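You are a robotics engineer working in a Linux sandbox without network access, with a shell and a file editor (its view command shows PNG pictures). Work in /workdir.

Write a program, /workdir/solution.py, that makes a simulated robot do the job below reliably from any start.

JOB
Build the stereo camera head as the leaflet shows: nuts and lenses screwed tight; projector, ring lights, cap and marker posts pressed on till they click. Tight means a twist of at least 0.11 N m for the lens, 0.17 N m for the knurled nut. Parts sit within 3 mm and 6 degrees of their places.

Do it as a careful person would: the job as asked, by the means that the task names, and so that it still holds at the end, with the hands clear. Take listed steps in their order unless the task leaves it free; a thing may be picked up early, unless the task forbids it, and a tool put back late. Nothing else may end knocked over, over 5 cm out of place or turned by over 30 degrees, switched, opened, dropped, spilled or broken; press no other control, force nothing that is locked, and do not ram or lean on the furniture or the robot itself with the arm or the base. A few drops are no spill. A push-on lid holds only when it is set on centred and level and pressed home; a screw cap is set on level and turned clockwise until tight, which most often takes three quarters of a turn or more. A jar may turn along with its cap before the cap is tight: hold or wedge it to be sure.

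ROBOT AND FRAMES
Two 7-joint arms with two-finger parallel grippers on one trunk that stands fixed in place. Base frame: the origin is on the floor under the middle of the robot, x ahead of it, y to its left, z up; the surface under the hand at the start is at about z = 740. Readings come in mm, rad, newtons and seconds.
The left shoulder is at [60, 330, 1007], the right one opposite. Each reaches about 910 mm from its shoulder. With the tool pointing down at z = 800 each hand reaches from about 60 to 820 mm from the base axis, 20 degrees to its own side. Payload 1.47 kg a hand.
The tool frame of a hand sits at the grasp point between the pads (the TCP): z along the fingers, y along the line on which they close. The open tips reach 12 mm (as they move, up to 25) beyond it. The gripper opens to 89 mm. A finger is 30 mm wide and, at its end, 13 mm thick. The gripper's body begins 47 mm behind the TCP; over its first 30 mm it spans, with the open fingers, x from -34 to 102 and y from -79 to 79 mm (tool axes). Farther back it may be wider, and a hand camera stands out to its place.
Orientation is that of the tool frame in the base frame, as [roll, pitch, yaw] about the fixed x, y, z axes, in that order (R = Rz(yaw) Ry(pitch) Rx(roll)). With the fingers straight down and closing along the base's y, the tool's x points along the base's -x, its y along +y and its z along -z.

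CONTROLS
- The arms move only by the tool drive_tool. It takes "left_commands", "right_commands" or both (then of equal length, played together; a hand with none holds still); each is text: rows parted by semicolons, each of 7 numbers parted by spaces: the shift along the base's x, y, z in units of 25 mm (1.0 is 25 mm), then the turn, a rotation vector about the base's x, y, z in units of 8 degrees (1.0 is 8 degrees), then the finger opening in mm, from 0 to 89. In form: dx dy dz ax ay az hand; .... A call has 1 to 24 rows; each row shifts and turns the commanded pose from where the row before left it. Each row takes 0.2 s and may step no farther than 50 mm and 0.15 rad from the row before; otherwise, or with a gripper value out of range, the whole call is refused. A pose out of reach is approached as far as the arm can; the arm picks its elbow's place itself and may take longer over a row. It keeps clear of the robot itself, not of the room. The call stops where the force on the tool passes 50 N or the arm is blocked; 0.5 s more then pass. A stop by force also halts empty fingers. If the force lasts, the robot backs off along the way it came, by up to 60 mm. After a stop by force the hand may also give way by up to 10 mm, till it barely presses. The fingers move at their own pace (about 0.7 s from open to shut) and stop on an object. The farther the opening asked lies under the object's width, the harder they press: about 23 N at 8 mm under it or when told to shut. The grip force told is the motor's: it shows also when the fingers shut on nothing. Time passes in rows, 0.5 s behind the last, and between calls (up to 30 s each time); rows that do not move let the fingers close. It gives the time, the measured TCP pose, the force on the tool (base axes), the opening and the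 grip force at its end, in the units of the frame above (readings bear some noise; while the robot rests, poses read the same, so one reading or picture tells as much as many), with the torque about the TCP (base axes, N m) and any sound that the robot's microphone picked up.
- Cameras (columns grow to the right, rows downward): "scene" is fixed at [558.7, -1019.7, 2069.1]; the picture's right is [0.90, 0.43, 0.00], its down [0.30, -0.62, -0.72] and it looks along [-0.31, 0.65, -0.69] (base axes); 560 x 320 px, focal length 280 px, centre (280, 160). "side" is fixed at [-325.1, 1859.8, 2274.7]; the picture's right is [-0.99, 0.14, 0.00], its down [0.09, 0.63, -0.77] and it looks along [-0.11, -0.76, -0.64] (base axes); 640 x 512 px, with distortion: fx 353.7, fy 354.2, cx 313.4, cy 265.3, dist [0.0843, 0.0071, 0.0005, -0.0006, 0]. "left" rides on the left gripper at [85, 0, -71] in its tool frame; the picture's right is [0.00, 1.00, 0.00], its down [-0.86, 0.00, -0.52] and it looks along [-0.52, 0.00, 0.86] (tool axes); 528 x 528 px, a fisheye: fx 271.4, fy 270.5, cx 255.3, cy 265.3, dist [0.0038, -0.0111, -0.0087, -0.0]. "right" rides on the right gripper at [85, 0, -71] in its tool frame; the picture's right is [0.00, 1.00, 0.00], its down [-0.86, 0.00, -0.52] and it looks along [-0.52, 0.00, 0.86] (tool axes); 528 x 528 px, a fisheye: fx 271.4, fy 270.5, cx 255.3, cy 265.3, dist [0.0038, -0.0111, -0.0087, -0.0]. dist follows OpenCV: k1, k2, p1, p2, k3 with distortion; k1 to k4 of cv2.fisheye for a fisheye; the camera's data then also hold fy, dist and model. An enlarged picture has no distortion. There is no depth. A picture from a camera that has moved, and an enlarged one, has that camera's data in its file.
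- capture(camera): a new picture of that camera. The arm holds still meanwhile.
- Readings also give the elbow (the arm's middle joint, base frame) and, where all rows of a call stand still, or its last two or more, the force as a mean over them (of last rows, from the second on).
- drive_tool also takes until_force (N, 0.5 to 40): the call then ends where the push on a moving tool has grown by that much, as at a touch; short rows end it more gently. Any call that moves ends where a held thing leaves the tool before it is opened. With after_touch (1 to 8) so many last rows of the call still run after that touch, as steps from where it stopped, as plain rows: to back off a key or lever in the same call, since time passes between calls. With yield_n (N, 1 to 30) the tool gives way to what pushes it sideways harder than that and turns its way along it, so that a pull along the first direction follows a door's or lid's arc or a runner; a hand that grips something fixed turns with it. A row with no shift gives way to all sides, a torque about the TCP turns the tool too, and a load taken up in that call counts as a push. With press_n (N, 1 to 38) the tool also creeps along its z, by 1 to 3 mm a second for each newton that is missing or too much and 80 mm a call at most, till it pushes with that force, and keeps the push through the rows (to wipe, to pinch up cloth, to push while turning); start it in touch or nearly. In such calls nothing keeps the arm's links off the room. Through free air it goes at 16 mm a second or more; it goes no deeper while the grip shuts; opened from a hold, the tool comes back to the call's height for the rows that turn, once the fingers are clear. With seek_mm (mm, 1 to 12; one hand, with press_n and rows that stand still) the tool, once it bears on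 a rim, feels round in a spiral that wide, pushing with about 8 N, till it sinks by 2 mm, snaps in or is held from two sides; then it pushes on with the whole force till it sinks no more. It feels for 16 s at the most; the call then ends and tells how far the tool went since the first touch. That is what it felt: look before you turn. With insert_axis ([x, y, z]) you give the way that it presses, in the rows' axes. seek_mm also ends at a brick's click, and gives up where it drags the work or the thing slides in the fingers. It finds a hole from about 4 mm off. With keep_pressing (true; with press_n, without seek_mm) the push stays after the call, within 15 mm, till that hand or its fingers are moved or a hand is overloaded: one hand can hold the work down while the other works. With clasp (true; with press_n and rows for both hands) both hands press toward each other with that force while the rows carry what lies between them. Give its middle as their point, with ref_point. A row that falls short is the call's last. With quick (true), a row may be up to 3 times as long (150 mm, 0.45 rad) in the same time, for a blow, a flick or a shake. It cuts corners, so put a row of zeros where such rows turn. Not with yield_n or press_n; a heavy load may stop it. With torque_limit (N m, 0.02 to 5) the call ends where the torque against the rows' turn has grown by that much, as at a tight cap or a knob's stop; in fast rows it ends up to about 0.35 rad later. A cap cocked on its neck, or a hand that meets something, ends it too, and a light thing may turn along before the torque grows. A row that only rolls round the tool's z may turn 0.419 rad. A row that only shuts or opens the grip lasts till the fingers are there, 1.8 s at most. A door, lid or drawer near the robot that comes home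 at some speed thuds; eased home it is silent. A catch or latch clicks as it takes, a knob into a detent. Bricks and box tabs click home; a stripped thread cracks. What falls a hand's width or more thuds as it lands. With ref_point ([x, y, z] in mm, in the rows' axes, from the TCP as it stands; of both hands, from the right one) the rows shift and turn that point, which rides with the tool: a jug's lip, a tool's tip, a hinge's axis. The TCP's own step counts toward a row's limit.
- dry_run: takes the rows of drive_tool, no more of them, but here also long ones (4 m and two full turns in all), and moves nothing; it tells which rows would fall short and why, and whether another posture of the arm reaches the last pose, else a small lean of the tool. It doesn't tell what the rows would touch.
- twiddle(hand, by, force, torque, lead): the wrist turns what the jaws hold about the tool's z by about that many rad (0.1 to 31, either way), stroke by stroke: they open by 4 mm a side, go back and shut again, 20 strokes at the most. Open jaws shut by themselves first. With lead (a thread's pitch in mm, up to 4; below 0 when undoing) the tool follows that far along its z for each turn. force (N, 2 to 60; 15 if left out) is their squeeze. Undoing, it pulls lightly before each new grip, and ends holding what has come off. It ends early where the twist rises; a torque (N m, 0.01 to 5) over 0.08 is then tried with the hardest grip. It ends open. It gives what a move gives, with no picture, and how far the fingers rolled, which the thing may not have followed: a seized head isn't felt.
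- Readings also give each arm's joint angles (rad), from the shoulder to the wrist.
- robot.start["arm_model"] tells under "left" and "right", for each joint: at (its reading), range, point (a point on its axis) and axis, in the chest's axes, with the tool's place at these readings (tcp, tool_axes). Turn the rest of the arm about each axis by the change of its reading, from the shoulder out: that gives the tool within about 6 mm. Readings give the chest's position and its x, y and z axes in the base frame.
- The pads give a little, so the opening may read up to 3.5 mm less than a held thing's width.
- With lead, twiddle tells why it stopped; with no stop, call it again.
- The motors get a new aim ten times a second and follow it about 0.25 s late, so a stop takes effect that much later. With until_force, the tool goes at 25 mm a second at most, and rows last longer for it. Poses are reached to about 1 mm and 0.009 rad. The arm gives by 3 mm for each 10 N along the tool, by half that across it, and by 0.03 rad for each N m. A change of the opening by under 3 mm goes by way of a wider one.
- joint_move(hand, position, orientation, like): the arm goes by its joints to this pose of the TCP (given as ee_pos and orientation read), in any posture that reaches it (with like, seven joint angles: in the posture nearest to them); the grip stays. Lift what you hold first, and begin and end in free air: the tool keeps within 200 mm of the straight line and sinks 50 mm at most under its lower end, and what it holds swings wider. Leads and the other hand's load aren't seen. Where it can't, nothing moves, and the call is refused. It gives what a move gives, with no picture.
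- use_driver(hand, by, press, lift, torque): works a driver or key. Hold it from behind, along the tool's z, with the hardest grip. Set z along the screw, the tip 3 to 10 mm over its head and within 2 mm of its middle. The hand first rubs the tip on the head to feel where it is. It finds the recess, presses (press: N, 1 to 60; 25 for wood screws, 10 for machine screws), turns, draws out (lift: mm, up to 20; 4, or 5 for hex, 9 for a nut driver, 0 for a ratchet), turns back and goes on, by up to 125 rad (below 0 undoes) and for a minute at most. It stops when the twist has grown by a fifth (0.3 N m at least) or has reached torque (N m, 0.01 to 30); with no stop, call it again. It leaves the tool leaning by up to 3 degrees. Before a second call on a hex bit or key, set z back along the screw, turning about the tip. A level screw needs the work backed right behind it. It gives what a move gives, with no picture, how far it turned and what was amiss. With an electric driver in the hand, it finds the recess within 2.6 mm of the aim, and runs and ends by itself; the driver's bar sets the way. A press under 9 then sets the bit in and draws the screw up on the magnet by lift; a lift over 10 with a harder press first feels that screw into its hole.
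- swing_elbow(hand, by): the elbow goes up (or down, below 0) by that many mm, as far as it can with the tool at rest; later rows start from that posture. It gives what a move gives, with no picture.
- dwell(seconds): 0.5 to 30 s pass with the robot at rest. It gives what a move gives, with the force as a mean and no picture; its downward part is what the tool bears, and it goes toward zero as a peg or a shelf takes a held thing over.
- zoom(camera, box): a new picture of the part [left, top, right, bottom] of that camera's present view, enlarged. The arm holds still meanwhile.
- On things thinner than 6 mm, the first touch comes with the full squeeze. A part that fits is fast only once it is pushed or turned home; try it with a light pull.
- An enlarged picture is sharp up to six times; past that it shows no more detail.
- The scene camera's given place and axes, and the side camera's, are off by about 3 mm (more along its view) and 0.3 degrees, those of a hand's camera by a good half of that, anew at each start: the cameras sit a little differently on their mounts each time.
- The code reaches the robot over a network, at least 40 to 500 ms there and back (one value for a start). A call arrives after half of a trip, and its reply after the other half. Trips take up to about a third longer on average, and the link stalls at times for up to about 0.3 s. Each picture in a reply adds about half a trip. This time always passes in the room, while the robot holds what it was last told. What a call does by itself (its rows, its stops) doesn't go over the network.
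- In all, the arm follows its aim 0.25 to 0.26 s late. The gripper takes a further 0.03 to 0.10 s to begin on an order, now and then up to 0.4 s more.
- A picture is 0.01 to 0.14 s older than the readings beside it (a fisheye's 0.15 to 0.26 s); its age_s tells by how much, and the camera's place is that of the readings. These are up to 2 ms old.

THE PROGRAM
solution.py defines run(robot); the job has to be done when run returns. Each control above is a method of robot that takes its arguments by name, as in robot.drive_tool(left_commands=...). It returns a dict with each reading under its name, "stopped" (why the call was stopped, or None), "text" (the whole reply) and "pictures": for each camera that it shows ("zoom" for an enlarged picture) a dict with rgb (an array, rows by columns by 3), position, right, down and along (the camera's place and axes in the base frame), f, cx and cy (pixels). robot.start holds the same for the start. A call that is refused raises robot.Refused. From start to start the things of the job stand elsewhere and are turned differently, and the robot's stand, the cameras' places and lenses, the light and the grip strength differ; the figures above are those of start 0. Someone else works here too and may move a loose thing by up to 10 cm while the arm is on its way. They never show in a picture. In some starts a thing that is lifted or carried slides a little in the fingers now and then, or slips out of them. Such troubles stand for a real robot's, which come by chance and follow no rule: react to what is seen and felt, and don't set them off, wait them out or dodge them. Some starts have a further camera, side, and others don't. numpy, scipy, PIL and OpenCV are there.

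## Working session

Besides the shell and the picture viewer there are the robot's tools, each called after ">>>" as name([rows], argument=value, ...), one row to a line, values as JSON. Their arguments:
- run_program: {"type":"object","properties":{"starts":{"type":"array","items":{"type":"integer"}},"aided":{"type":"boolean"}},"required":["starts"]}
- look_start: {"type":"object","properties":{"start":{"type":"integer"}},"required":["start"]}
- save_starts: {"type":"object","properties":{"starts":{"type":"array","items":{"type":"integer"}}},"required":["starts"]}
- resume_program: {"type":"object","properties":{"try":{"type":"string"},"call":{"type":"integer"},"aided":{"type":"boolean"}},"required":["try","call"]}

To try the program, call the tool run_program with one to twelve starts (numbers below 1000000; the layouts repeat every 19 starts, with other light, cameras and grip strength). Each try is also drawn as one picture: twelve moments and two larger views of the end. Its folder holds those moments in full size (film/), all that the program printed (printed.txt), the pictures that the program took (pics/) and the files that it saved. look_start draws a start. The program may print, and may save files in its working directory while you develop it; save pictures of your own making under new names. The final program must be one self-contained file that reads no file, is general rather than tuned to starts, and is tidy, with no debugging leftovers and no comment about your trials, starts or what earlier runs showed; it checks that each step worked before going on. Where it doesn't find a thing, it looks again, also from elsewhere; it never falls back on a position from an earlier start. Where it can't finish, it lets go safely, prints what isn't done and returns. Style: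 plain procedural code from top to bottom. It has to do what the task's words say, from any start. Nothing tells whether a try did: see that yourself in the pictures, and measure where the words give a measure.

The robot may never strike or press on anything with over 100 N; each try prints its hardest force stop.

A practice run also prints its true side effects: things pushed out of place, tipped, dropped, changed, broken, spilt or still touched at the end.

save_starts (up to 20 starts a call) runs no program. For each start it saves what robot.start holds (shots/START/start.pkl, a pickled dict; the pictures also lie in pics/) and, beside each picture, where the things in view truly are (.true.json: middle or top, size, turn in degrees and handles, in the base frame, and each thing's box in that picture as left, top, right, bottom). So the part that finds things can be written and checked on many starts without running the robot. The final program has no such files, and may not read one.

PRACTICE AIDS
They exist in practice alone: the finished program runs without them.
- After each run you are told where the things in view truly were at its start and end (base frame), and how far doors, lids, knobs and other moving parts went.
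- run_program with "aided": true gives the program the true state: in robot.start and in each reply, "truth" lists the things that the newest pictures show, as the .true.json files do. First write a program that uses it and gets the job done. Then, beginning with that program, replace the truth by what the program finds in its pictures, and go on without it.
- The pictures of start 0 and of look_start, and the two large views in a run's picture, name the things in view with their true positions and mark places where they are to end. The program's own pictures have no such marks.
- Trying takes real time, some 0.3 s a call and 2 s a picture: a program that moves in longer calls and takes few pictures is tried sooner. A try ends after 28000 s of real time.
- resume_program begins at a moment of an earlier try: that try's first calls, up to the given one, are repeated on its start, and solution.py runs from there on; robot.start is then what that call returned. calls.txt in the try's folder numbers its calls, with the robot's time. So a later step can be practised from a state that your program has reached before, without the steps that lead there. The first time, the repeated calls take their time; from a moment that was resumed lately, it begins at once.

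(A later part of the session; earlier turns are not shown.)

```bash
cd /workdir; cat src/a_head.py
```

```text
"""Builds the stereo camera head with a two-armed robot.

The hand cameras find the parts by matching edge models of them. Every part is then
looked at closely, gripped, measured in the fingers, set on its place by touch, and
checked. Lengths are in mm, forces in N, angles in degrees unless said otherwise.
"""
from functools import lru_cache
from itertools import product
from types import SimpleNamespace as Record

import cv2
import numpy as np
from scipy.spatial.transform import Rotation

SIDE = {"left": 1, "right": -1}
UP = np.array([0.0, 0.0, 1.0])
WORK_AREA = (210, 900, -560, 560)
FINE, COARSE = 1.25, 2.5
# The heights over the table at which a fallen part is looked for.
FEET = (0, 10, 22, 34, 46, 58, 70, 82)
MAP_CORNER, MAP_CELL, MAP_SIZE = (60, -760), 2.0, (470, 760)
# Room for the hand, from ample to tight: gap to other things, gap to the gripped part, cost.
MARGINS = ((8, 8, 0), (4, 6, 6), (2, 3.5, 20))
# The joint angles, in rad, of a parked arm with its elbow up.
EASY_POSTURE = [0, -0.5, 0, 2.4, 0, 1.25, -2.0]
# How far the fingers are told to close past a part's width: to carry it, and to push it home.
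LIGHT_GRIP, FIRM_GRIP = 4.5, 10
TONES = ("white", "dark", "red", "teal", "light")

# What is known of the robot and of the table.
state = Record(robot=None, reading={}, clicked=False, table=740.0, hands={}, worker="left",
               body=None, built=[], things=[], fixtures=[], doubt=0.0)


class Trouble(Exception):
    """A step did not work out."""


# ------------------------------------------------------------------ poses

def turn(axis, degrees):
    return Rotation.from_euler(axis, degrees, degrees=True).as_matrix()


def pose(position, rotation=np.eye(3)):
    matrix = np.eye(4)
    matrix[:3, :3], matrix[:3, 3] = rotation, position
    return matrix


def apply(matrix, points):
    return np.asarray(points, float) @ matrix[:3, :3].T + matrix[:3, 3]


def shifted(matrix, shift):
    return pose(matrix[:3, 3] + shift, matrix[:3, :3])


def raised(matrix, height):
    return shifted(matrix, UP * height)


def heading(matrix):
    return np.degrees(np.arctan2(matrix[1, 0], matrix[0, 0]))


def tilt(matrix):
    return np.degrees(np.arccos(np.clip(matrix[2, 2], -1, 1)))


def turn_between(first, second):
    """The rotation vector, in rad, that leads from one pose's attitude to the other's."""
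    return Rotation.from_matrix(second[:3, :3] @ first[:3, :3].T).as_rotvec()


def apart(first, second):
    """The distance between two poses, seen from above."""
    return np.linalg.norm(first[:2, 3] - second[:2, 3])


def fingers_down(yaw, lean=0.0):
    """A tool attitude. At yaw 0 the camera is on the robot's side; a positive lean raises it."""
    return turn("z", yaw) @ turn("y", lean) @ np.diag([-1.0, 1.0, -1.0])


# ------------------------------------------------------------------ shapes
# A shape holds edges (point, direction), solids that hide what is behind them
# (boxes, upright rods, balls), and spots of known colour.

SHAPE_COLUMNS = {"edges": 6, "boxes": 6, "rods": 5, "balls": 4, "spots": 4}


def shape(*pieces, **rows):
    return {key: np.vstack([np.reshape(piece.get(key, []), (-1, width)) for piece in (*pieces, rows)])
            for key, width in SHAPE_COLUMNS.items()}


def moved(piece, x, y, z):
    shift = {"edges": [x, y, z, 0, 0, 0], "boxes": [x, y, z] * 2, "rods": [x, y, 0, z, z],
             "balls": [x, y, z, 0], "spots": [x, y, z, 0]}
    return {key: piece[key] + shift[key] for key in SHAPE_COLUMNS}


def line(start, end):
    start, span = np.array(start, float), np.subtract(end, start)
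    length = np.linalg.norm(span)
    count = int(np.sqrt(length) * 1.6) + 1
    steps = (np.arange(count)[:, None] + 0.75) / (count + 0.5)
    return shape(edges=np.c_[start + steps * span, np.tile(span / length, (count, 1))])


def frame(x0, x1, y0, y1, z):
    corners = [(x0, y0, z), (x1, y0, z), (x1, y1, z), (x0, y1, z)]
    return shape(*(line(corners[i - 1], corners[i]) for i in range(4)))


def round_trip(count):
    angles = (np.arange(count) + 0.5) * 2 * np.pi / count
    return np.cos(angles), np.sin(angles)


def circle(radius, z):
    cos, sin = round_trip(int(np.sqrt(radius) * 9))
    return shape(edges=np.c_[radius * cos, radius * sin, z + 0 * cos, -sin, cos, 0 * cos])


def block(x0, x1, y0, y1, z0, z1):
    return shape(frame(x0, x1, y0, y1, z1), boxes=[x0, y0, z0, x1, y1, z1])


def cube(half_x, half_y, height, tone):
    """A block with all its edges, which are slightly rounded, and with colour on its sides and bottom."""
    x, y, z = half_x - 0.25, half_y - 0.25, height / 2
    uprights = [line((i * x, j * y, 0), (i * x, j * y, height)) for i in (-1, 1) for j in (-1, 1)]
    faces = [(i * x, j * y, z + k * z) for i, j, k in product((-1, -0.6, 0.6, 1), repeat=3)
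             if k < 1 and np.isclose(abs(i * j * k), 0.36)]
    return shape(block(-x, x, -y, y, 0.25, height - 0.25), frame(-x, x, -y, y, 0.25), *uprights, dabs(tone, *faces))


def rod(radius, z0, z1, bevel=0.0):
    return shape(circle(radius, z0), circle(radius - bevel, z1), rods=[0, 0, radius, z0, z1])


def paint(tone, radius, z, count=8):
    cos, sin = round_trip(count)
    return shape(spots=np.c_[radius * cos, radius * sin, z + 0 * cos, TONES.index(tone) + 0 * cos])


def dabs(tone, *points):
    return shape(spots=[(*point, TONES.index(tone)) for point in points])


EYES = [(0, -64), (0, 64)]
STUDS = [(8, -120.3), (8, 120.3)]
PEGS = [(50, -30), (-50, -110), (-50, 100)]

STUD = shape(rod(3, 0.3, 14.8), circle(1.8, 16))
PEG = shape(circle(2.2, 10.5), frame(-11, 11, -10.5, 10.5, 0), rods=[0, 0, 3, 0, 9])
BODY = shape(
    shape(*(line((x, -106, 22), (x, 106, 22)) for x in (-29, 29)), boxes=[-29, -106, 0, 29, 106, 22]),
    block(-29, 29, -134.9, -105.6, 0, 38), block(-29, 29, 105.6, 134.9, 0, 38),
    frame(-18.8, 18.8, -13.8, 13.8, 22),
    *(frame(-18.8, 18.8, y - 18.8, y + 18.8, 22) for _, y in EYES),
    *(moved(STUD, x, y, 38) for x, y in STUDS),
    *(block(*sorted((np.sign(x) * 29, np.sign(x) * 60.8)), y - 10.6, y + 10.6, 0, 8) for x, y in PEGS),
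    *(moved(shape(circle(2.2, 10.5), rods=[0, 0, 3, 0, 9]), x, y, 8) for x, y in PEGS),
    dabs("light", *((x, y, 38) for x in (-20, 20) for y in (-120, 120))))
STUD_HOLES = shape(*(moved(circle(3.65, 8.6), x, y, 0) for x, y in STUDS))
PLATE = shape(
    block(-29, 29, -135, 135, 0, 8.6), circle(11.9, 8.6),
    *(moved(shape(circle(15.45, 0), circle(22.85, 0.3), circle(26.5, 0.3), paint("teal", 19, 0, 4),
                  paint("light", 24.8, 0, 4)), x, y, 8.6) for x, y in EYES),
    STUD_HOLES, dabs("teal", *product((-20, 20), (-120, -25, 25, 120), (0, 8.6))),
    dabs("teal", *product((-29, 29), (-100, 0, 100), (4.3,))))
MODULE = shape(cube(18, 18, 30, "teal"), rod(14.55, 30, 42.1), circle(11.5, 42.1), paint("light", 13, 42, 4),
               paint("teal", 21, 30, 4))
PROJECTOR = shape(cube(18, 12.8, 30, "red"), rod(11, 30, 50.3, 1.2), circle(7, 50.3), paint("dark", 6, 50, 4),
                  paint("dark", 11, 42), dabs("red", *((x, y, 30) for x in (-15, 15) for y in (-9, 0, 9))))
NUT = shape(rod(12.4, 4.2, 17, 0.15), circle(3.5, 17), rod(7.5, 0, 4), circle(3.2, 0),
            paint("light", 8, 17), paint("light", 9.3, 4.2), paint("light", 12.4, 8), paint("light", 12.4, 13))
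LENS = shape(rod(16.05, 5.2, 38.8, 0.3), circle(16.05, 20), circle(11.85, 39.3), rod(11, 0, 5),
             paint("dark", 14, 39), paint("dark", 6, 39, 4), paint("dark", 6, 0, 4), paint("dark", 13.5, 5.2),
             paint("dark", 16, 10), paint("dark", 16, 33))
RING = shape(rod(27, 0.2, 14), circle(17.1, 14), circle(17.1, 0.2),
             *(paint("white", radius, z) for radius in (18.7, 25.5) for z in (0.2, 14)))
LAMPS = paint("red", 22, 14, 60)
CAP = shape(rod(14.5, 0.4, 12.6, 0.1), circle(11.2, 0.4), paint("white", 11, 12.6), paint("white", 1.5, 12.6, 4),
            paint("white", 12.8, 0.4))
POST = shape(rod(6.95, -0.2, 58), paint("dark", 7, 25), paint("dark", 7, 45), balls=[0, 0, 71.8, 9.5])
RACK = shape(boxes=[-18, -26, -8, 18, 26, 0], rods=[0, 0, 3, 0, 10])
LEAFLET = shape(line((0, -210, 0), (0, 210, 0)), *(line((0, y, 0), (30, y, 60)) for y in (-210, 210)),
                dabs("white", *((3, y, 6) for y in range(-200, 201, 20))),
                boxes=[(z / 2 + 2, -208, 0, 300, 208, z) for z in range(10, 271, 20)])
# The camera of the next workplace, with its lens, which faces away from the robot, and the hub beside it.
NEIGHBOUR = shape(cube(44, 30, 82, "teal"), dabs("teal", *product((-36, 36), (-22, 22), (82,))),
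                  boxes=[(-22, -80, 20, 22, -30, 64), (-300, -32, 0, -66, 32, 82)])


def kind(form, size, symmetry, hold=None, seat=0.0, rim=0.0, base=None, pitch=0.0, torque=0.0, clicks=False):
    """size: half widths and height; symmetry: the turn after which it looks the same, 0 if round;
    hold: the height at which it is gripped and how far the fingertips reach past that;
    seat and rim: the height of its foot over the table when it is home and when it first
    meets its base; base: what it goes onto, and at which height that stands."""
    return Record(shape=form, size=size, symmetry=symmetry, hold=hold, seat=seat, rim=rim, base=base,
                  pitch=pitch, torque=torque, clicks=clicks)


KINDS = {
    "face plate": kind(PLATE, (29, 135, 8), 360, (5, 3.8), 38, 58),
    "ring light": kind(RING, (27, 27, 14), 0, (9, 5.5), 47, 84.5, (LENS, 45.5), clicks=True),
    "camera module": kind(MODULE, (18, 18, 42), 90, (25, 7.5), 8, 22),
    "projector": kind(PROJECTOR, (18, 13, 50), 180, (25, 7.5), 8, 22, clicks=True),
    "lens": kind(LENS, (16, 16, 39), 0, (25, 10), 45.5, 50, (MODULE, 8), pitch=0.75, torque=0.17),
    "marker post": kind(POST, (9.5, 9.5, 81), 0, (71.8, 13), 8, 18.5, (PEG, 8), clicks=True),
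    "cap": kind(CAP, (14.5, 14.5, 12.6), 0, (8, 5.5), 48.5, 58, (PROJECTOR, 8), clicks=True),
    "nut": kind(NUT, (12.4, 12.4, 17), 0, (11, 6.3), 46, 54, (STUD, 38), pitch=1.0, torque=0.25),
}

# The leaflet's steps: each part with its place on the body.
STEPS = [("projector", (0, 0)), *(("camera module", eye) for eye in EYES), ("face plate", (0, 0)),
         *(("nut", stud) for stud in STUDS), *(("lens", eye) for eye in EYES), ("cap", (0, 0)),
         *(("ring light", eye) for eye in EYES), *(("marker post", peg) for peg in PEGS)]


def is_long(spec):
    return spec.size[1] > 100


def tip_reach(gap):
    """How far the fingertips stand beyond the TCP at this opening."""
    return np.sqrt(56.3 ** 2 - ((gap - 17) / 2) ** 2) - 31.1


def hand_boxes(gap):
    """The fingers, their links, the housing, its side levers, its plug, the camera and the wrist."""
    inner, tip = gap / 2, tip_reach(gap)
    return np.array([[-15, inner, tip - 44, 15, inner + 13, tip], [-15, -inner - 13, tip - 44, 15, -inner, tip],
                     [-16, inner, -50, 16, inner + 33, tip - 42], [-16, -inner - 33, -50, 16, -inner, tip - 42],
                     [-31, -52, -180, 31, 52, -46], [-11, -87, -95, 11, 87, -46],
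                     [-58, -20, -135, -30, 20, -84], [35, -22, -135, 111, 22, -65], [-45, -45, -290, 45, 45, -140]])


def outline(form, eye):
    """A shape's edges together with the rims of its rods and balls as seen from the eye."""
    parts = [form["edges"]]
    for x, y, radius, z0, z1 in form["rods"]:
        away = eye[:2] - (x, y)
        spread = np.arccos(min(radius / (np.linalg.norm(away) + 1e-9), 1))
        for angle in np.arctan2(away[1], away[0]) + np.array([-spread, spread]):
            at = (x + radius * np.cos(angle), y + radius * np.sin(angle))
            parts.append(line((*at, z0), (*at, z1))["edges"])
    for *centre, radius in form["balls"]:
        view = eye - centre
        distance = np.linalg.norm(view)
        axes = np.linalg.svd(view[None])[2][[1, 2, 0]]
        rim = circle(radius * np.sqrt(1 - (radius / distance) ** 2), 0)["edges"]
        parts.append(np.c_[rim[:, :3] @ axes + centre + view * (radius / distance) ** 2, rim[:, 3:] @ axes])
    return np.vstack(parts)


def hidden(form, points, eye, margin):
    """Which points the shape's solids, grown by the margin, hide from the eye."""
    ray = eye - points
    ray[np.abs(ray) < 1e-6] = 1e-6
    result = np.zeros(len(points), bool)
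    for box in form["boxes"]:
        low, high = (box[:3] - margin - points) / ray, (box[3:] + margin - points) / ray
        enter, leave = np.minimum(low, high).max(1), np.maximum(low, high).min(1)
        result |= (enter < leave) & (leave > 0) & (enter < 1)
    for x, y, radius, z0, z1 in form["rods"]:
        offset = points[:, :2] - (x, y)
        a, b = (ray[:, :2] ** 2).sum(1), (offset * ray[:, :2]).sum(1)
        root = np.sqrt(np.maximum(b * b - a * ((offset ** 2).sum(1) - (radius + margin) ** 2), 0))
        low, high = (z0 - margin - points[:, 2]) / ray[:, 2], (z1 + margin - points[:, 2]) / ray[:, 2]
        enter = np.maximum((-b - root) / a, np.minimum(low, high))
        leave = np.minimum((-b + root) / a, np.maximum(low, high))
        result |= (enter < leave) & (leave > 0) & (enter < 1)
    for *centre, radius in form["balls"]:
        along = np.clip(((centre - points) * ray).sum(1) / (ray ** 2).sum(1), 0, 1)
        result |= np.linalg.norm(points + along[:, None] * ray - centre, axis=1) < radius + margin
    return result


# ------------------------------------------------------------------ reading pictures

def camera_pose(picture):
    left, _, right = np.linalg.svd(np.array([picture["right"], picture["down"], picture["along"]], float).T)
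    return pose(picture["position"], left @ right)


def make_view(hand, picture, blockers):
    """A pinhole picture with its camera; blockers are (shape, pose) pairs that stand in the way."""
    image = cv2.GaussianBlur(picture["rgb"].astype(np.float32), (0, 0), 0.8)
    pixels = image[::6, ::6].reshape(-1, 3) + 1
    level = pixels.mean(1)
    usual = np.percentile(level, 65)
    plain = (np.ptp(pixels, axis=1) < 0.16 * level) & (level > 0.6 * usual) & (level < 1.4 * usual)
    return Record(hand=hand, image=image, blockers=blockers, mount=camera_pose(picture),
                  grey=np.median(pixels[plain] if plain.sum() > 100 else pixels, axis=0),
                  focal=picture["f"], centre=np.array([picture["cx"], picture["cy"]]))


def screened(view, *blockers):
    return Record(**{**vars(view), "blockers": [*view.blockers, *blockers]})


def camera_of(view):
    return view.mount @ state.hands[view.hand].camera_error


def project(view, points):
    local = apply(np.linalg.inv(camera_of(view)), points)
    return local[..., :2] / np.maximum(local[..., 2:], 1.0) * view.focal + view.centre


def in_picture(view, pixels):
    return ((pixels > 3) & (pixels < np.array(view.image.shape[1::-1]) - 4)).all(-1)


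def sample(image, pixels):
    return cv2.remap(image, pixels.astype(np.float32), None, cv2.INTER_LINEAR, borderMode=cv2.BORDER_REPLICATE)


def tones(view, colours):
    """How well colours fit each of TONES, from 0 to 1, judged against the table's grey."""
    red, green, blue = np.moveaxis(colours / view.grey + 0.02, -1, 0)
    level = (red + green + blue) / 3
    warm, cool = (red - green) / (red + green), (blue - red) / (blue + red)
    neutral = (0.14 - np.abs(cool)) / 0.06
    return np.clip([np.minimum((level - 1.0) / 0.2, neutral), (0.8 - level) / 0.2, (warm - 0.1) / 0.15,
                    np.minimum((cool - 0.04) / 0.06, (1.1 - level) / 0.2),
                    np.minimum((level - 0.6) / 0.2, neutral)], 0, 1)


def in_sight(view, form, place, points):
    """Which points, given in the frame of the shape at this place, the picture shows."""
    eye, world = camera_of(view)[:3, 3], apply(place, points)
    seen = in_picture(view, project(view, world)) & ~hidden(form, points, apply(np.linalg.inv(place), eye), -0.45)
    for blocker, blocker_place in view.blockers:
        back = np.linalg.inv(blocker_place)
        seen &= ~hidden(blocker, apply(back, world), apply(back, eye), 1.0)
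    return seen


def edge_misfits(view, form, place, reach):
    """Looks for the shape's edges up to reach mm from where they should be. Gives the edge
    points, the direction in which each is measured, its misfit in mm and its clarity."""
    eye = camera_of(view)[:3, 3]
    edges = outline(form, apply(np.linalg.inv(place), eye))
    edges = edges[in_sight(view, form, place, edges[:, :3])]
    points, along = apply(place, edges[:, :3]), edges[:, 3:] @ place[:3, :3].T
    if len(points) < 6:
        return np.zeros((0, 3)), np.zeros((0, 3)), np.zeros(0), np.zeros(0)
    across = np.cross(along, points - eye)
    across /= np.linalg.norm(across, axis=1, keepdims=True) + 1e-9
    pixels = project(view, points)
    tangent = project(view, points + 0.01 * along) - pixels
    tangent /= np.linalg.norm(tangent, axis=1, keepdims=True) + 1e-12
    normal = tangent[:, ::-1] * (1, -1)
    scale = ((project(view, points + 0.01 * across) - pixels) * normal).sum(1) / 0.01
    span = np.maximum(reach * np.abs(scale), 1.5)[:, None]
    steps = np.arange(-span.max() - 1.5, span.max() + 1.5, 0.5)
    track = pixels[:, None] + steps[:, None] * normal[:, None]
    profile = np.mean([sample(view.image, track + k * tangent[:, None]) for k in (-2, -1, 0, 1, 2)], axis=0)
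    slope = np.sqrt(((profile[:, 2:] - profile[:, :-2]) ** 2).mean(2)) * 130 / view.grey.mean()
    before, peak, after, steps = slope[:, :-2], slope[:, 1:-1], slope[:, 2:], steps[2:-2]
    merit = np.sqrt(np.minimum(peak, 25)) * np.exp(-(steps / span) ** 2)
    merit *= (peak >= before) & (peak > after) & (np.abs(steps) <= span)
    best = np.arange(len(points)), merit.argmax(1)
    bend = np.minimum(before[best] - 2 * peak[best] + after[best], -1e-6)
    offset = steps[best[1]] + 0.25 * np.clip((before[best] - after[best]) / bend, -2, 2)
    clarity = np.clip((peak[best] - 1.5) / 4, 0, 1) * (merit[best] > 0)
    return points, across, offset / scale, clarity


def twist_rows(points, across, place):
    """How a small shift (mm) and turn (rad) of a frame, in its own axes, moves edges across."""
    return np.c_[across @ place[:3, :3], np.cross(points - place[:3, 3], across) @ place[:3, :3]]


def twisted(place, twist):
    return place @ pose(twist[:3], Rotation.from_rotvec(twist[3:]).as_matrix())


def twist_to(place, other):
    step = np.linalg.inv(place) @ other
    return np.r_[step[:3, 3], Rotation.from_matrix(step[:3, :3]).as_rotvec()]


def solve_robustly(rows, misfits, clarity, reach, drift, leeway):
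    """The step that best removes the misfits while the total drift stays within its leeway."""
    step, stiffness = np.zeros(len(drift)), (0.5 / leeway) ** 2
    for _ in range(8):
        weights = clarity / (1 + ((misfits - rows @ step) / (0.25 * reach + 0.05)) ** 2)
        step = np.linalg.solve(rows.T @ (rows * weights[:, None]) + np.diag(stiffness),
                               rows.T @ (weights * misfits) - stiffness * drift)
    return step


def leeway_of(x, y, z, roll, pitch, yaw):
    return np.maximum(np.r_[x, y, z, np.radians([roll, pitch, yaw])], 1e-5)


def narrowing(reach):
    return [reach * 0.62 ** k for k in range(12) if reach * 0.62 ** k > 0.7] + [0.7]


def fit(form, start, views, leeway, reach, axes=np.eye(3), pivot=(0, 0, 0)):
    """Moves the shape till its edges lie on those in the pictures. The leeway tells how freely
    it may shift along the axes, and turn about them at the pivot."""
    handle = first = pose(apply(start, pivot), axes)
    to_shape = np.linalg.inv(handle) @ start
    for width in narrowing(reach):
        found = [edge_misfits(view, form, handle @ to_shape, width) for view in views]
        points, across, misfits, clarity = (np.concatenate(column) for column in zip(*found))
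        rows = twist_rows(points, across, handle)
        handle = twisted(handle, solve_robustly(rows, misfits, clarity, width, twist_to(first, handle), leeway))
    return handle @ to_shape


def best_fit(form, starts, view, leeway, reach, enough=0.7, **options):
    """Fits from one start after another till the likeness is enough. Gives the best pose and its likeness."""
    best = None, -1.0
    for start in starts:
        place = fit(form, start, [view], leeway, reach, **options)
        best = max(best, (place, likeness(form, place, [view])), key=lambda pair: pair[1])
        if best[1] > enough:
            break
    return best


def nudged(place, step):
    """A pose, and the poses a step aside from it."""
    return [shifted(place, (x, y, 0)) for x, y in product((0, -step, step), repeat=2)]


def fit_cameras(views, start):
    """Finds the body's pose together with the way each hand camera really sits on its mount.
    The arm's reading for each picture may be a little off as well."""
    sources, columns = [*SIDE, *range(len(views))], []
    for number, view in enumerate(views):
        seen, score = best_fit(BODY, nudged(start, 5), view, leeway_of(10, 10, 10, 1, 1, 2), 6.0)
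        points, across, misfits, clarity = edge_misfits(view, BODY, seen, 0.7)
        body_rows, own = twist_rows(points, across, start), -twist_rows(points, across, camera_of(view))
        rows = np.hstack([body_rows, *(own * (source in (view.hand, number)) for source in sources)])
        weights = (score > 0.6) * clarity / (1 + (misfits / 0.25) ** 2)
        columns.append((rows, misfits + body_rows @ twist_to(start, seen), weights))
    leeway = np.r_[leeway_of(10, 10, 0.1, 0.03, 0.03, 5), np.tile(leeway_of(1.7, 1.7, 2.5, 0.17, 0.17, 0.17), 2),
                   np.tile(leeway_of(0.4, 0.4, 0.4, 0.12, 0.12, 0.12), len(views))]
    twists = solve_robustly(*map(np.concatenate, zip(*columns)), np.inf, 0 * leeway, leeway).reshape(-1, 6)
    for arm, twist in zip(state.hands.values(), twists[1:]):
        arm.camera_error = twisted(arm.camera_error, twist)
    return twisted(start, twists[0])


def likeness(form, place, views):
    """The share of the shape's edges that the pictures show just where they should be."""
    found, looked_for = 0.0, 10.0
    for view in views:
        _, _, misfits, clarity = edge_misfits(view, form, place, 0.7)
        pixel = np.linalg.norm(place[:3, 3] - view.mount[:3, 3]) / view.focal
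        found += (clarity / (1 + (misfits / max(0.4, 0.9 * pixel)) ** 4)).sum()
        looked_for += len(misfits)
    return found / looked_for


def share_hidden(form, place, rows):
    """For edges or spots of a shape, the share of the directions above it from which they don't show."""
    eyes = [place[:3, 3] + (150 * cos, 150 * sin, 400) for cos, sin in zip(*round_trip(5))]
    return np.mean([hidden(form, rows[:, :3], eye, -0.45) for eye in apply(np.linalg.inv(place), eyes)], axis=0)


def telling_spots(form, place):
    """The spots that face the light from above, the dark ones on the flanks, and the light tops of balls."""
    tops = [np.add(centre, radius * place[2, :3]) for *centre, radius in form["balls"]]
    spots = shape(form, dabs("light", *tops))["spots"]
    return spots[share_hidden(form, place, spots) < np.where(spots[:, 3] == TONES.index("dark"), 0.5, 0.3)]


def colour_match(form, place, views):
    """The share of right spots for that colour of the shape which fits the pictures worst."""
    marks, lit = {}, telling_spots(form, place)
    for view in views:
        spots = lit[in_sight(view, form, place, lit[:, :3])]
        if len(spots):
            fits = tones(view, sample(view.image, project(view, apply(place, spots[:, :3]))[None])[0])
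            for tone, row in zip(spots[:, 3].astype(int), fits.T):
                marks.setdefault(tone, []).append(row[tone])
    return min((np.mean(row) for row in marks.values()), default=0.6)


def grid_of(area, cell):
    return np.dstack(np.meshgrid(np.arange(*area[:2], cell), np.arange(*area[2:], cell), indexing="ij"))


def plan_maps(views, area, cell, z):
    """Edge directions and tones on a level plane, averaged over the pictures that show it."""
    grid = np.insert(grid_of(area, cell), 2, z, axis=2)
    count = np.zeros(grid.shape[:2], np.float32)
    total = np.zeros((2 + len(TONES), *count.shape), np.float32)
    for view in views:
        rows, columns = np.nonzero(in_picture(view, project(view, grid[::8, ::8])))
        if len(rows) == 0:
            continue
        window = tuple(slice(max(8 * line.min() - 8, 0), 8 * line.max() + 8) for line in (rows, columns))
        pixels = project(view, grid[window])
        inside = in_picture(view, pixels)
        blur = 0.4 * cell * view.focal / (camera_of(view)[2, 3] - z)
        top = sample(cv2.GaussianBlur(view.image, (0, 0), blur), pixels)
        gx, gy = (cv2.Sobel(top / view.grey, cv2.CV_32F, j, i, scale=1 / 8) for i, j in ((1, 0), (0, 1)))
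        xx, yy, xy = (np.einsum("ijk,ijk->ij", a, b) / 3 for a, b in ((gx, gx), (gy, gy), (gx, gy)))
        layers = np.concatenate([np.array([xx - yy, 2 * xy]) / (xx + yy + 0.025 ** 2), tones(view, top)])
        total[(slice(None), *window)] += inside * layers
        count[window] += inside
    return total / np.maximum(count, 1)


def layers_at(search, cell, border, point):
    """The plan maps of a search at the height of a point, shifted by the point's x and y."""
    z = 1.6 * cell * round(point[2] / (1.6 * cell))
    if (cell, border, z) not in search.maps:
        wide = np.add(search.area, np.array([-1, 1, -1, 1]) * border * cell)
        search.maps[cell, border, z] = plan_maps(search.views, wide, cell, state.table + z)
    i, j = np.rint(point[:2] / cell).astype(int) + border
    return search.maps[cell, border, z][:, i:i - 2 * border, j:j - 2 * border]


def candidates(spec, search, rest, count, weights=1.0):
    """The likeliest poses of a thing in the area of a search, each after its rough score;
    rest is the pose in which it would lie at the origin."""
    cell, border = (COARSE, int(spec.size[1] / COARSE) + 16) if is_long(spec) else (search.cell, 36)
    edges = outline(spec.shape, apply(np.linalg.inv(rest), (0.1, 0.1, 400)))
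    edges = edges[(np.abs(edges[:, 3:] @ rest[2, :3]) < 0.5) & (share_hidden(spec.shape, rest, edges) < 0.3)]
    edges, spots = edges[::len(edges) // 100 + 1], telling_spots(spec.shape, rest)
    whole = 180 if spec.shape is PLATE else max(spec.symmetry, 1) if abs(rest[2, 2]) > 0.999 else 360
    best = best_yaw = 0
    for yaw in np.arange(0, whole, 3 if is_long(spec) else 6 * cell):
        place, score = pose((0, 0, 0), turn("z", yaw)) @ rest, 0
        for point, along in zip(apply(place, edges[:, :3]), edges[:, 3:] @ place[:3, :3].T):
            layers, (u, v) = layers_at(search, cell, border, point), along[:2].astype(np.float32)
            score = score + (v * v - u * u) * layers[0] - 2 * u * v * layers[1]
        score = np.maximum(score / len(edges), 0)
        for tone in set(spots[:, 3].astype(int)):
            chosen = apply(place, spots[spots[:, 3] == tone, :3])
            score *= 0.15 + 0.85 * sum(layers_at(search, cell, border, at)[2 + tone] for at in chosen) / len(chosen)
        best, best_yaw = np.maximum(best, score), np.where(score > best, yaw, best_yaw)
    result, near, grid, best = [], int(spec.size[0] / cell), grid_of(search.area, cell), best * weights
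    for _ in range(count):
        i, j = np.unravel_index(best.argmax(), best.shape)
        if best[i, j] > 0.05:
            result.append((best[i, j], pose((*grid[i, j], state.table), turn("z", best_yaw[i, j])) @ rest))
        best[max(i - near, 0):i + near, max(j - near, 0):j + near] = 0
    return result
```

```bash
cd /workdir; sed -n 1,420p src/b_head.py
```

```text
# ------------------------------------------------------------------ free room

def assembly():
    """The body with all that has been built onto it."""
    return shape(BODY, *(moved(KINDS[name].shape, *spot, KINDS[name].seat) for name, spot in state.built))


def seat_of(name, spot):
    return state.body @ pose((*spot, KINDS[name].seat))


def middle_of(spec, place):
    return apply(place, (0, 0, spec.size[2] / 2))


def solid_corners(form):
    """For each solid of a shape, points that span it."""
    cos, sin = round_trip(16)
    for box in form["boxes"]:
        yield list(product(*box.reshape(2, 3).T))
    rods = [*form["rods"], *((x, y, radius, z - radius, z + radius) for x, y, z, radius in form["balls"])]
    for x, y, radius, z0, z1 in rods:
        yield np.vstack([np.c_[x + radius * cos, y + radius * sin, z + 0 * cos] for z in (z0, z1)])


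def map_cells(points):
    cells = np.rint((np.asarray(points)[..., :2] - MAP_CORNER) / MAP_CELL).astype(np.int32)
    return np.clip(cells, 0, np.array(MAP_SIZE) - 1)


def pieces(but=None):
    """The shapes and poses of all known things but one."""
    loose = [(KINDS[thing.name].shape, thing.pose) for thing in state.things if thing is not but]
    return [(assembly(), state.body), *loose, *(fixture for fixture in state.fixtures if fixture[0] is not but)]


def pieces_near(place, but=None):
    return [(form, at) for form, at in pieces(but) if apart(at, place) < 260]


def share_buried(spec, place):
    """The share of a part's edges that would lie in the table or in a known thing."""
    edges = spec.shape["edges"][:, :3]
    points = apply(place, edges + 2 * np.sign(UP * spec.size[2] / 2 - edges))
    buried = points[:, 2] < state.table - 2
    for form, at in pieces_near(place):
        local = apply(np.linalg.inv(at), points)
        buried |= hidden(form, local, local + 0.01, 0.0)
    return buried.mean()


def height_map(but=None, margin=0.0):
    """The height of all known things but one, each widened by the margin."""
    solids = [apply(place, corners) for form, place in pieces(but) for corners in solid_corners(form)]
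    heights = np.full(MAP_SIZE, state.table, np.float32)
    for corners in sorted(solids, key=lambda points: points[:, 2].max()):
        cv2.fillConvexPoly(heights, cv2.convexHull(map_cells(corners)[:, ::-1].astype(np.int32)),
                           corners[:, 2].max() + 1.5)
    width = 2 * round(margin / MAP_CELL) + 1
    return cv2.dilate(heights, cv2.getStructuringElement(cv2.MORPH_ELLIPSE, (width, width)))


def height_maps(but):
    return [height_map(but, margin) for margin, _, _ in MARGINS]


def height_at(heights, points):
    cells = map_cells(points)
    return heights[cells[..., 0], cells[..., 1]]


def room_under(points, place, heights):
    """How far these points of a frame could sink from this place before they met something."""
    world = apply(place, points)
    return (world[:, 2] - height_at(heights, world)).min()


def box_points(box, spacing):
    lines = [np.linspace(low, high, int((high - low) / spacing) + 2) for low, high in zip(box[:3], box[3:])]
    return np.array(list(product(*lines)))


@lru_cache(maxsize=None)
def hand_points(*gaps):
    """Points that fill the hand, with its fingers at each of these openings."""
    fingers = [box_points(box, 7) for gap in gaps for box in hand_boxes(gap)[:4]]
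    return np.vstack(fingers + [box_points(box, 11) for box in hand_boxes(gaps[0])[4:]])


def part_points(name):
    x, y, height = KINDS[name].size
    return box_points((-x, -y, 0, x, y, height), 9)


def shoulder_of(hand):
    return np.add(state.reading["chest position"], (60, 330 * SIDE[hand], 0))


def arm_span(hand, tool):
    """The way from the shoulder to the wrist: its part along the tool and its part across it."""
    x, y, z = (shoulder_of(hand) - tool[:3, 3]) @ tool[:3, :3]
    return -z - 247, np.hypot(x, y) - 76


def spare_reach(hand, tool):
    """How much farther the arm could stretch with its tool in this pose."""
    return 645 - np.hypot(*arm_span(hand, tool))


def wrist_bend(hand, tool):
    """The angle between forearm and tool. Where it nears zero, the wrist flips over."""
    along, across = arm_span(hand, tool)
    span = np.hypot(along, across)
    at_wrist = np.arccos(min((span ** 2 + 351 ** 2 - 298 ** 2) / (2 * 351 * span), 1))
    return np.degrees(np.arctan2(across, along) - at_wrist) - 12.7


def within_reach(hand, tool, spare, bend=0.0):
    """The pose, stood more upright till the wrist has that much bend, and drawn toward
    the shoulder till the arm has that much reach to spare."""
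    while wrist_bend(hand, tool) < bend and tool[2, 2] > -0.99:
        tool = pose(tool[:3, 3], Rotation.from_rotvec(0.05 * np.cross(UP, tool[:3, 2])).as_matrix() @ tool[:3, :3])
    inward = (shoulder_of(hand) - tool[:3, 3]) * (1, 1, 0)
    while spare_reach(hand, tool) < spare and np.linalg.norm(inward) > 300:
        tool, inward = shifted(tool, 0.01 * inward), 0.99 * inward
    return tool


def yaw_of(tool):
    return np.degrees(np.arctan2(-tool[0, 1], tool[1, 1]))


def bearing(hand, tool):
    x, y, _ = apply(tool, (0, 0, -247)) - shoulder_of(hand)
    return np.degrees(np.arctan2(y, x))


def wrist_turn(hand, tool):
    """The turn of the wrist joint for this pose; its range runs from 10 to 370."""
    return (SIDE[hand] * (yaw_of(tool) - bearing(hand, tool)) - 10) % 360 + 10


# ------------------------------------------------------------------ moving and looking

def call(control, **arguments):
    try:
        reply = getattr(state.robot, control)(**arguments)
    except state.robot.Refused as refusal:
        raise Trouble(f"{control} was refused: {refusal}") from refusal
    state.reading.update(reply)
    state.clicked |= "snap" in str(reply.get("heard"))
    return reply


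def tool_pose(hand):
    attitude = Rotation.from_euler("xyz", state.reading[hand + "_orientation"]).as_matrix()
    return pose(state.reading[hand + "_ee_pos"], attitude)


def gap_of(hand):
    return state.reading[hand + "_finger_gap"]


def joints_of(hand):
    return state.reading[hand + "_joint angles"]


def row(shift, spin, opening):
    return " ".join(f"{value:.4f}" for value in (*np.divide(shift, 25), *np.degrees(spin) / 8, min(opening, 89)))


def play(hand, rows, goal, **options):
    """Plays rows that lead to the goal, and notes where the hand is aimed afterwards: each landing
    is a little off by chance, so the aim is taken from several. Gives why it stopped, if it did."""
    arm = state.hands[hand]
    for first in range(0, len(rows), 24):
        reply = call("drive_tool", **{hand + "_commands": ";".join(rows[first:first + 24])}, **options)
        if reply["stopped"]:
            break
    arm.landings = 1 if reply["stopped"] or "press_n" in options else arm.landings + 1
    trust = 0.0 if "out of reach" in reply["text"] and arm.landings > 1 else max(1 / arm.landings, 0.25)
    arm.aim = twisted(goal, trust * twist_to(goal, tool_pose(hand)))
    if arm.load and (gap_of(hand) < arm.opening + 2 or "left the tool" in str(reply["stopped"])):
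        thing = arm.load.thing
        thing.pose, arm.load = held_pose(hand), None
        shake_out(hand, thing)
        raise Trouble(f"the {thing.name} slipped out of the fingers")
    return reply["stopped"]


def shake_out(hand, thing):
    """Opens the hand low over the things, since a small part that has slipped may be caught between its links."""
    arm, spec = state.hands[hand], KINDS[thing.name]
    call("dwell", seconds=2)
    if not is_long(spec):
        room = room_under(hand_points(89, round(gap_of(hand))), arm.aim, height_map(thing, 8))
        drive(hand, raised(arm.aim, max(2 * spec.size[0], spec.size[2]) + 5 - room), stride=5, until_force=2)
        drive(hand, opening=89, pause=8)


def drive(hand, *path, opening=None, stride=45.0, pause=0, **options):
    """Drives a hand through poses in straight lines. Gives why it stopped, if it did."""
    arm = state.hands[hand]
    arm.opening = arm.opening if opening is None else opening
    rows, last = [], arm.aim
    for goal in path:
        shift, spin = goal[:3, 3] - last[:3, 3], turn_between(last, goal)
        count = int(max(np.linalg.norm(shift) / stride, np.linalg.norm(spin) / 0.14)) + 1
        rows += [row(shift / count, spin / count, arm.opening)] * count
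        last = goal
    rows += [row((0, 0, 0), (0, 0, 0), arm.opening)] * pause
    return play(hand, rows, last, **options)


def set_fingers(hand, opening):
    drive(hand, opening=opening, pause=1)


def route(hand, goal):
    """Poses along the straight way, turning in the direction that the wrist allows."""
    start = state.hands[hand].aim
    wound = wrist_turn(hand, start)
    wound += 360 * round((np.degrees(joints_of(hand)[6]) + 182 - wound) / 360)
    swing = SIDE[hand] * (wrist_turn(hand, goal) - wound) + bearing(hand, goal) - bearing(hand, start)
    lean = turn_between(start, pose(goal[:3, 3], turn("z", -swing) @ goal[:3, :3]))
    shift = goal[:3, 3] - start[:3, 3]
    count = int(max(np.linalg.norm(shift) / 35, (np.radians(abs(swing)) + np.linalg.norm(lean)) / 0.135)) + 1
    return [pose(start[:3, 3] + share * shift,
                 turn("z", share * swing) @ Rotation.from_rotvec(share * lean).as_matrix() @ start[:3, :3])
            for share in np.linspace(0, 1, count + 1)]


def cross(hand, goal, opening=None):
    """Goes up, and across till it is over a pose, with the hand and its load clear of all things."""
    arm = state.hands[hand]
    path = route(hand, goal)
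    spare = min(25, spare_reach(hand, path[0]), spare_reach(hand, goal)) - 1
    bend = min(15, wrist_bend(hand, path[0]), wrist_bend(hand, goal)) - 1
    path = [within_reach(hand, place, spare, bend) for place in path]
    if state.body is not None:
        points = hand_points(round(gap_of(hand)), round(opening or arm.opening))
        if arm.load:
            points = np.vstack([points, apply(arm.load.hold, part_points(arm.load.thing.name))])
        heights = height_map(arm.load and arm.load.thing, 16)
        if apart(arm.aim, goal) > 30:
            heights = np.maximum(heights, state.table + 45)
        level = max(place[2, 3] + 10 - room_under(points, place, heights) for place in path)
        path = [raised(place, max(level - place[2, 3], 0)) for place in path]
    if path[0][2, 3] > arm.aim[2, 3] + 2 and drive(hand, path[0], stride=20):
        raise Trouble("the hand was stopped on its way up")
    if drive(hand, *path[1:], opening=opening, pause=1):
        raise Trouble("the hand was stopped on its way")


def is_over(hand, goal):
    return apart(tool_pose(hand), goal) < 8 and np.linalg.norm(turn_between(tool_pose(hand), goal)) < 0.1


def winding(hand):
    """How far, in rad, the shoulder, the upper arm or the forearm has turned about its length."""
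    return np.abs(joints_of(hand)[0:5:2]).max()


def park(hand):
    """Takes a hand out of the way, and unwinds the arm if it has turned far round."""
    arm, side = state.hands[hand], SIDE[hand]
    if arm.parked:
        return
    rest = pose((380, 350 * side, state.table + 260), fingers_down(70 * side))
    cross(hand, rest)
    arm.parked = True
    if winding(hand) > 0.6 or not is_over(hand, rest):
        try:
            call("joint_move", hand=hand, position=rest[:3, 3].tolist(), like=EASY_POSTURE,
                 orientation=Rotation.from_matrix(rest[:3, :3]).as_euler("xyz").tolist())
        except Trouble:
            call("swing_elbow", hand=hand, by=200)
        arm.aim, arm.landings = tool_pose(hand), 1


def travel(hand, goal, opening=None, must_arrive=True):
    """Goes up, across and down to a pose."""
    arm = state.hands[hand]
    arm.parked, state.worker = False, hand
    cross(hand, goal, opening)
    if winding(hand) > 2.2 or must_arrive and not is_over(hand, goal):
        park(hand)
        arm.parked = False
        cross(hand, goal, opening)
    if not is_over(hand, goal):
        if must_arrive:
            raise Trouble("the arm does not reach that far")
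    elif arm.aim[2, 3] > goal[2, 3] + 2 and drive(hand, goal, stride=20, pause=1):
        raise Trouble("the hand was stopped on its way down")


def make_way_for(hand):
    park("left" if hand == "right" else "right")


def nearer_hand(point):
    return "left" if point[1] > 0 else "right"


def zoom(hand, box):
    picture = call("zoom", camera=hand, box=[int(value) for value in np.clip(box, 0, 527)])["pictures"]["zoom"]
    return make_view(hand, picture, [(shape(boxes=hand_boxes(gap_of(hand))[:6]), tool_pose(hand))])


def look(hand, centre, radius):
    """An enlarged picture, from the hand's fisheye camera, of what lies round a point."""
    arm = state.hands[hand]
    x, y, z = local = apply(np.linalg.inv(tool_pose(hand) @ arm.mount), centre)
    angle = np.arctan2(np.hypot(x, y), z)
    bent = angle * (1 + np.dot(arm.lens["dist"][:4], angle ** np.array([2, 4, 6, 8])))
    offset = np.array([x, y]) / (np.hypot(x, y) + 1e-9) * bent * arm.lens["f"]
    half = np.clip(arm.lens["f"] * np.arctan(radius / np.linalg.norm(local)), 25, 190)
    while np.linalg.norm(np.abs(offset) + half) > 285:
        offset *= 0.97
    pixel = np.clip(offset + (arm.lens["cx"], arm.lens["cy"]), half, 527 - half)
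    return zoom(hand, [*(pixel - half), *(pixel + half)])


def look_from(hand, centre, radius, wrist, distance, slant):
    """Looks at a point from this distance, with this turn of the wrist, on a ray that slants
    toward the fingers."""
    attitude = fingers_down(SIDE[hand] * wrist + bearing(hand, pose(centre)))
    ray = np.array([-np.sin(np.radians(slant)), 0, np.cos(np.radians(slant))])
    goal = pose(centre - attitude @ (state.hands[hand].mount[:3, 3] + distance * ray), attitude)
    goal = within_reach(hand, goal, 30)
    goal = raised(goal, max(15 - room_under(hand_points(89), goal, height_map(margin=16)), 0))
    make_way_for(hand)
    travel(hand, goal, 89, must_arrive=False)
    return look(hand, centre, radius)


# ------------------------------------------------------------------ finding the things

def new_search(views, area, cell):
    return Record(views=views, area=area, cell=cell, maps={})


def survey(offset):
    """Pictures of the whole table from high above."""
    views = []
    for x in (315, 575):
        for hand, side in SIDE.items():
            above = pose((x + offset, (205 + offset) * side, state.table + 380), fingers_down(15 * side))
            travel(hand, above, 89, must_arrive=False)
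        views += [zoom(hand, (left, 110, left + 203, 300)) for hand in SIDE for left in (75, 232)]
    return new_search(views, WORK_AREA, FINE)


def sightings(spec, search, count, height=0, least=0.12):
    """Where the pictures of a search show a thing of this kind standing, the likeliest first."""
    result = []
    for rough, guess in candidates(spec, search, pose(UP * height), count + 4):
        views = [view for view in search.views if in_picture(view, project(view, middle_of(spec, guess)))]
        if views:
            place = right_way_round(spec, fit(spec.shape, guess, views, resting_leeway(guess), 3.5), views)
            result.append((rough * likeness(spec.shape, place, views) * colour_match(spec.shape, place, views), place))
    search.maps.clear()
    return [place for score, place in sorted(result, key=lambda pair: -pair[0]) if score > least]


def right_way_round(spec, place, views):
    """The two ends of the face plate differ only in where the holes for the studs are."""
    if spec.shape is not PLATE:
        return place
    twins = place, place @ pose((0, 0, 0), turn("z", 180))
    return max(twins, key=lambda twin: likeness(STUD_HOLES, twin, views))


def resting_leeway(place):
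    """A standing thing can only be elsewhere or turned; a fallen one may also be a little off level."""
    return leeway_of(5, 5, 0, 0, 0, 5) if tilt(place) < 0.5 else leeway_of(5, 5, 1, 2, 2, 5)


def known(name):
    return [thing for thing in state.things if thing.name == name]


def lacking(name):
    """How many parts of this kind are neither built in nor known to lie somewhere."""
    return sum(step[0] == name for step in STEPS[len(state.built):]) - len(known(name))


def forget(thing):
    state.things = [other for other in state.things if other is not thing]


def note_parts(search):
    """Adds the lacking parts that a search shows standing to the known ones."""
    for name in filter(lacking, KINDS):
        spec, on_rack = KINDS[name], name == "marker post"
        for place in sightings(spec, search, lacking(name), 8 * on_rack):
            if lacking(name) and height_at(height_map(), place[:3, 3]) < place[2, 3] + (13 if on_rack else 4):
                state.things.append(Record(name=name, pose=place, fast=False))
                if on_rack and not state.built:
                    state.fixtures.append((RACK, pose(place[:3, 3], state.body[:3, :3])))


def note_fixtures(search):
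    """Takes the poses of the body and of what stands behind it from a search, if they show there."""
    form = assembly()
    for place in sightings(kind(form, (29, 135, 54), 360), search, 0)[:1]:
        if state.body is not None and place[:3, 0] @ state.body[:3, 0] < 0:
            place = fit(form, place @ pose((0, 0, 0), turn("z", 180)), search.views, resting_leeway(place), 3.5)
        state.body = place
    for spec in kind(LEAFLET, (29, 210, 0), 360), kind(NEIGHBOUR, (44, 30, 82), 180):
        if state.body is not None and all(form is not spec.shape for form, _ in state.fixtures):
            behind = new_search(search.views, (round(state.body[0, 3]) + 80, 960, -680, 680), COARSE)
            places = sightings(spec, behind, 0, least=0.2)
            nearest = [place for place in places if place[0, 3] < min(other[0, 3] for other in places) + 40]
            state.fixtures += [(spec.shape, place) for place in nearest[:1]]


def calibrate():
```

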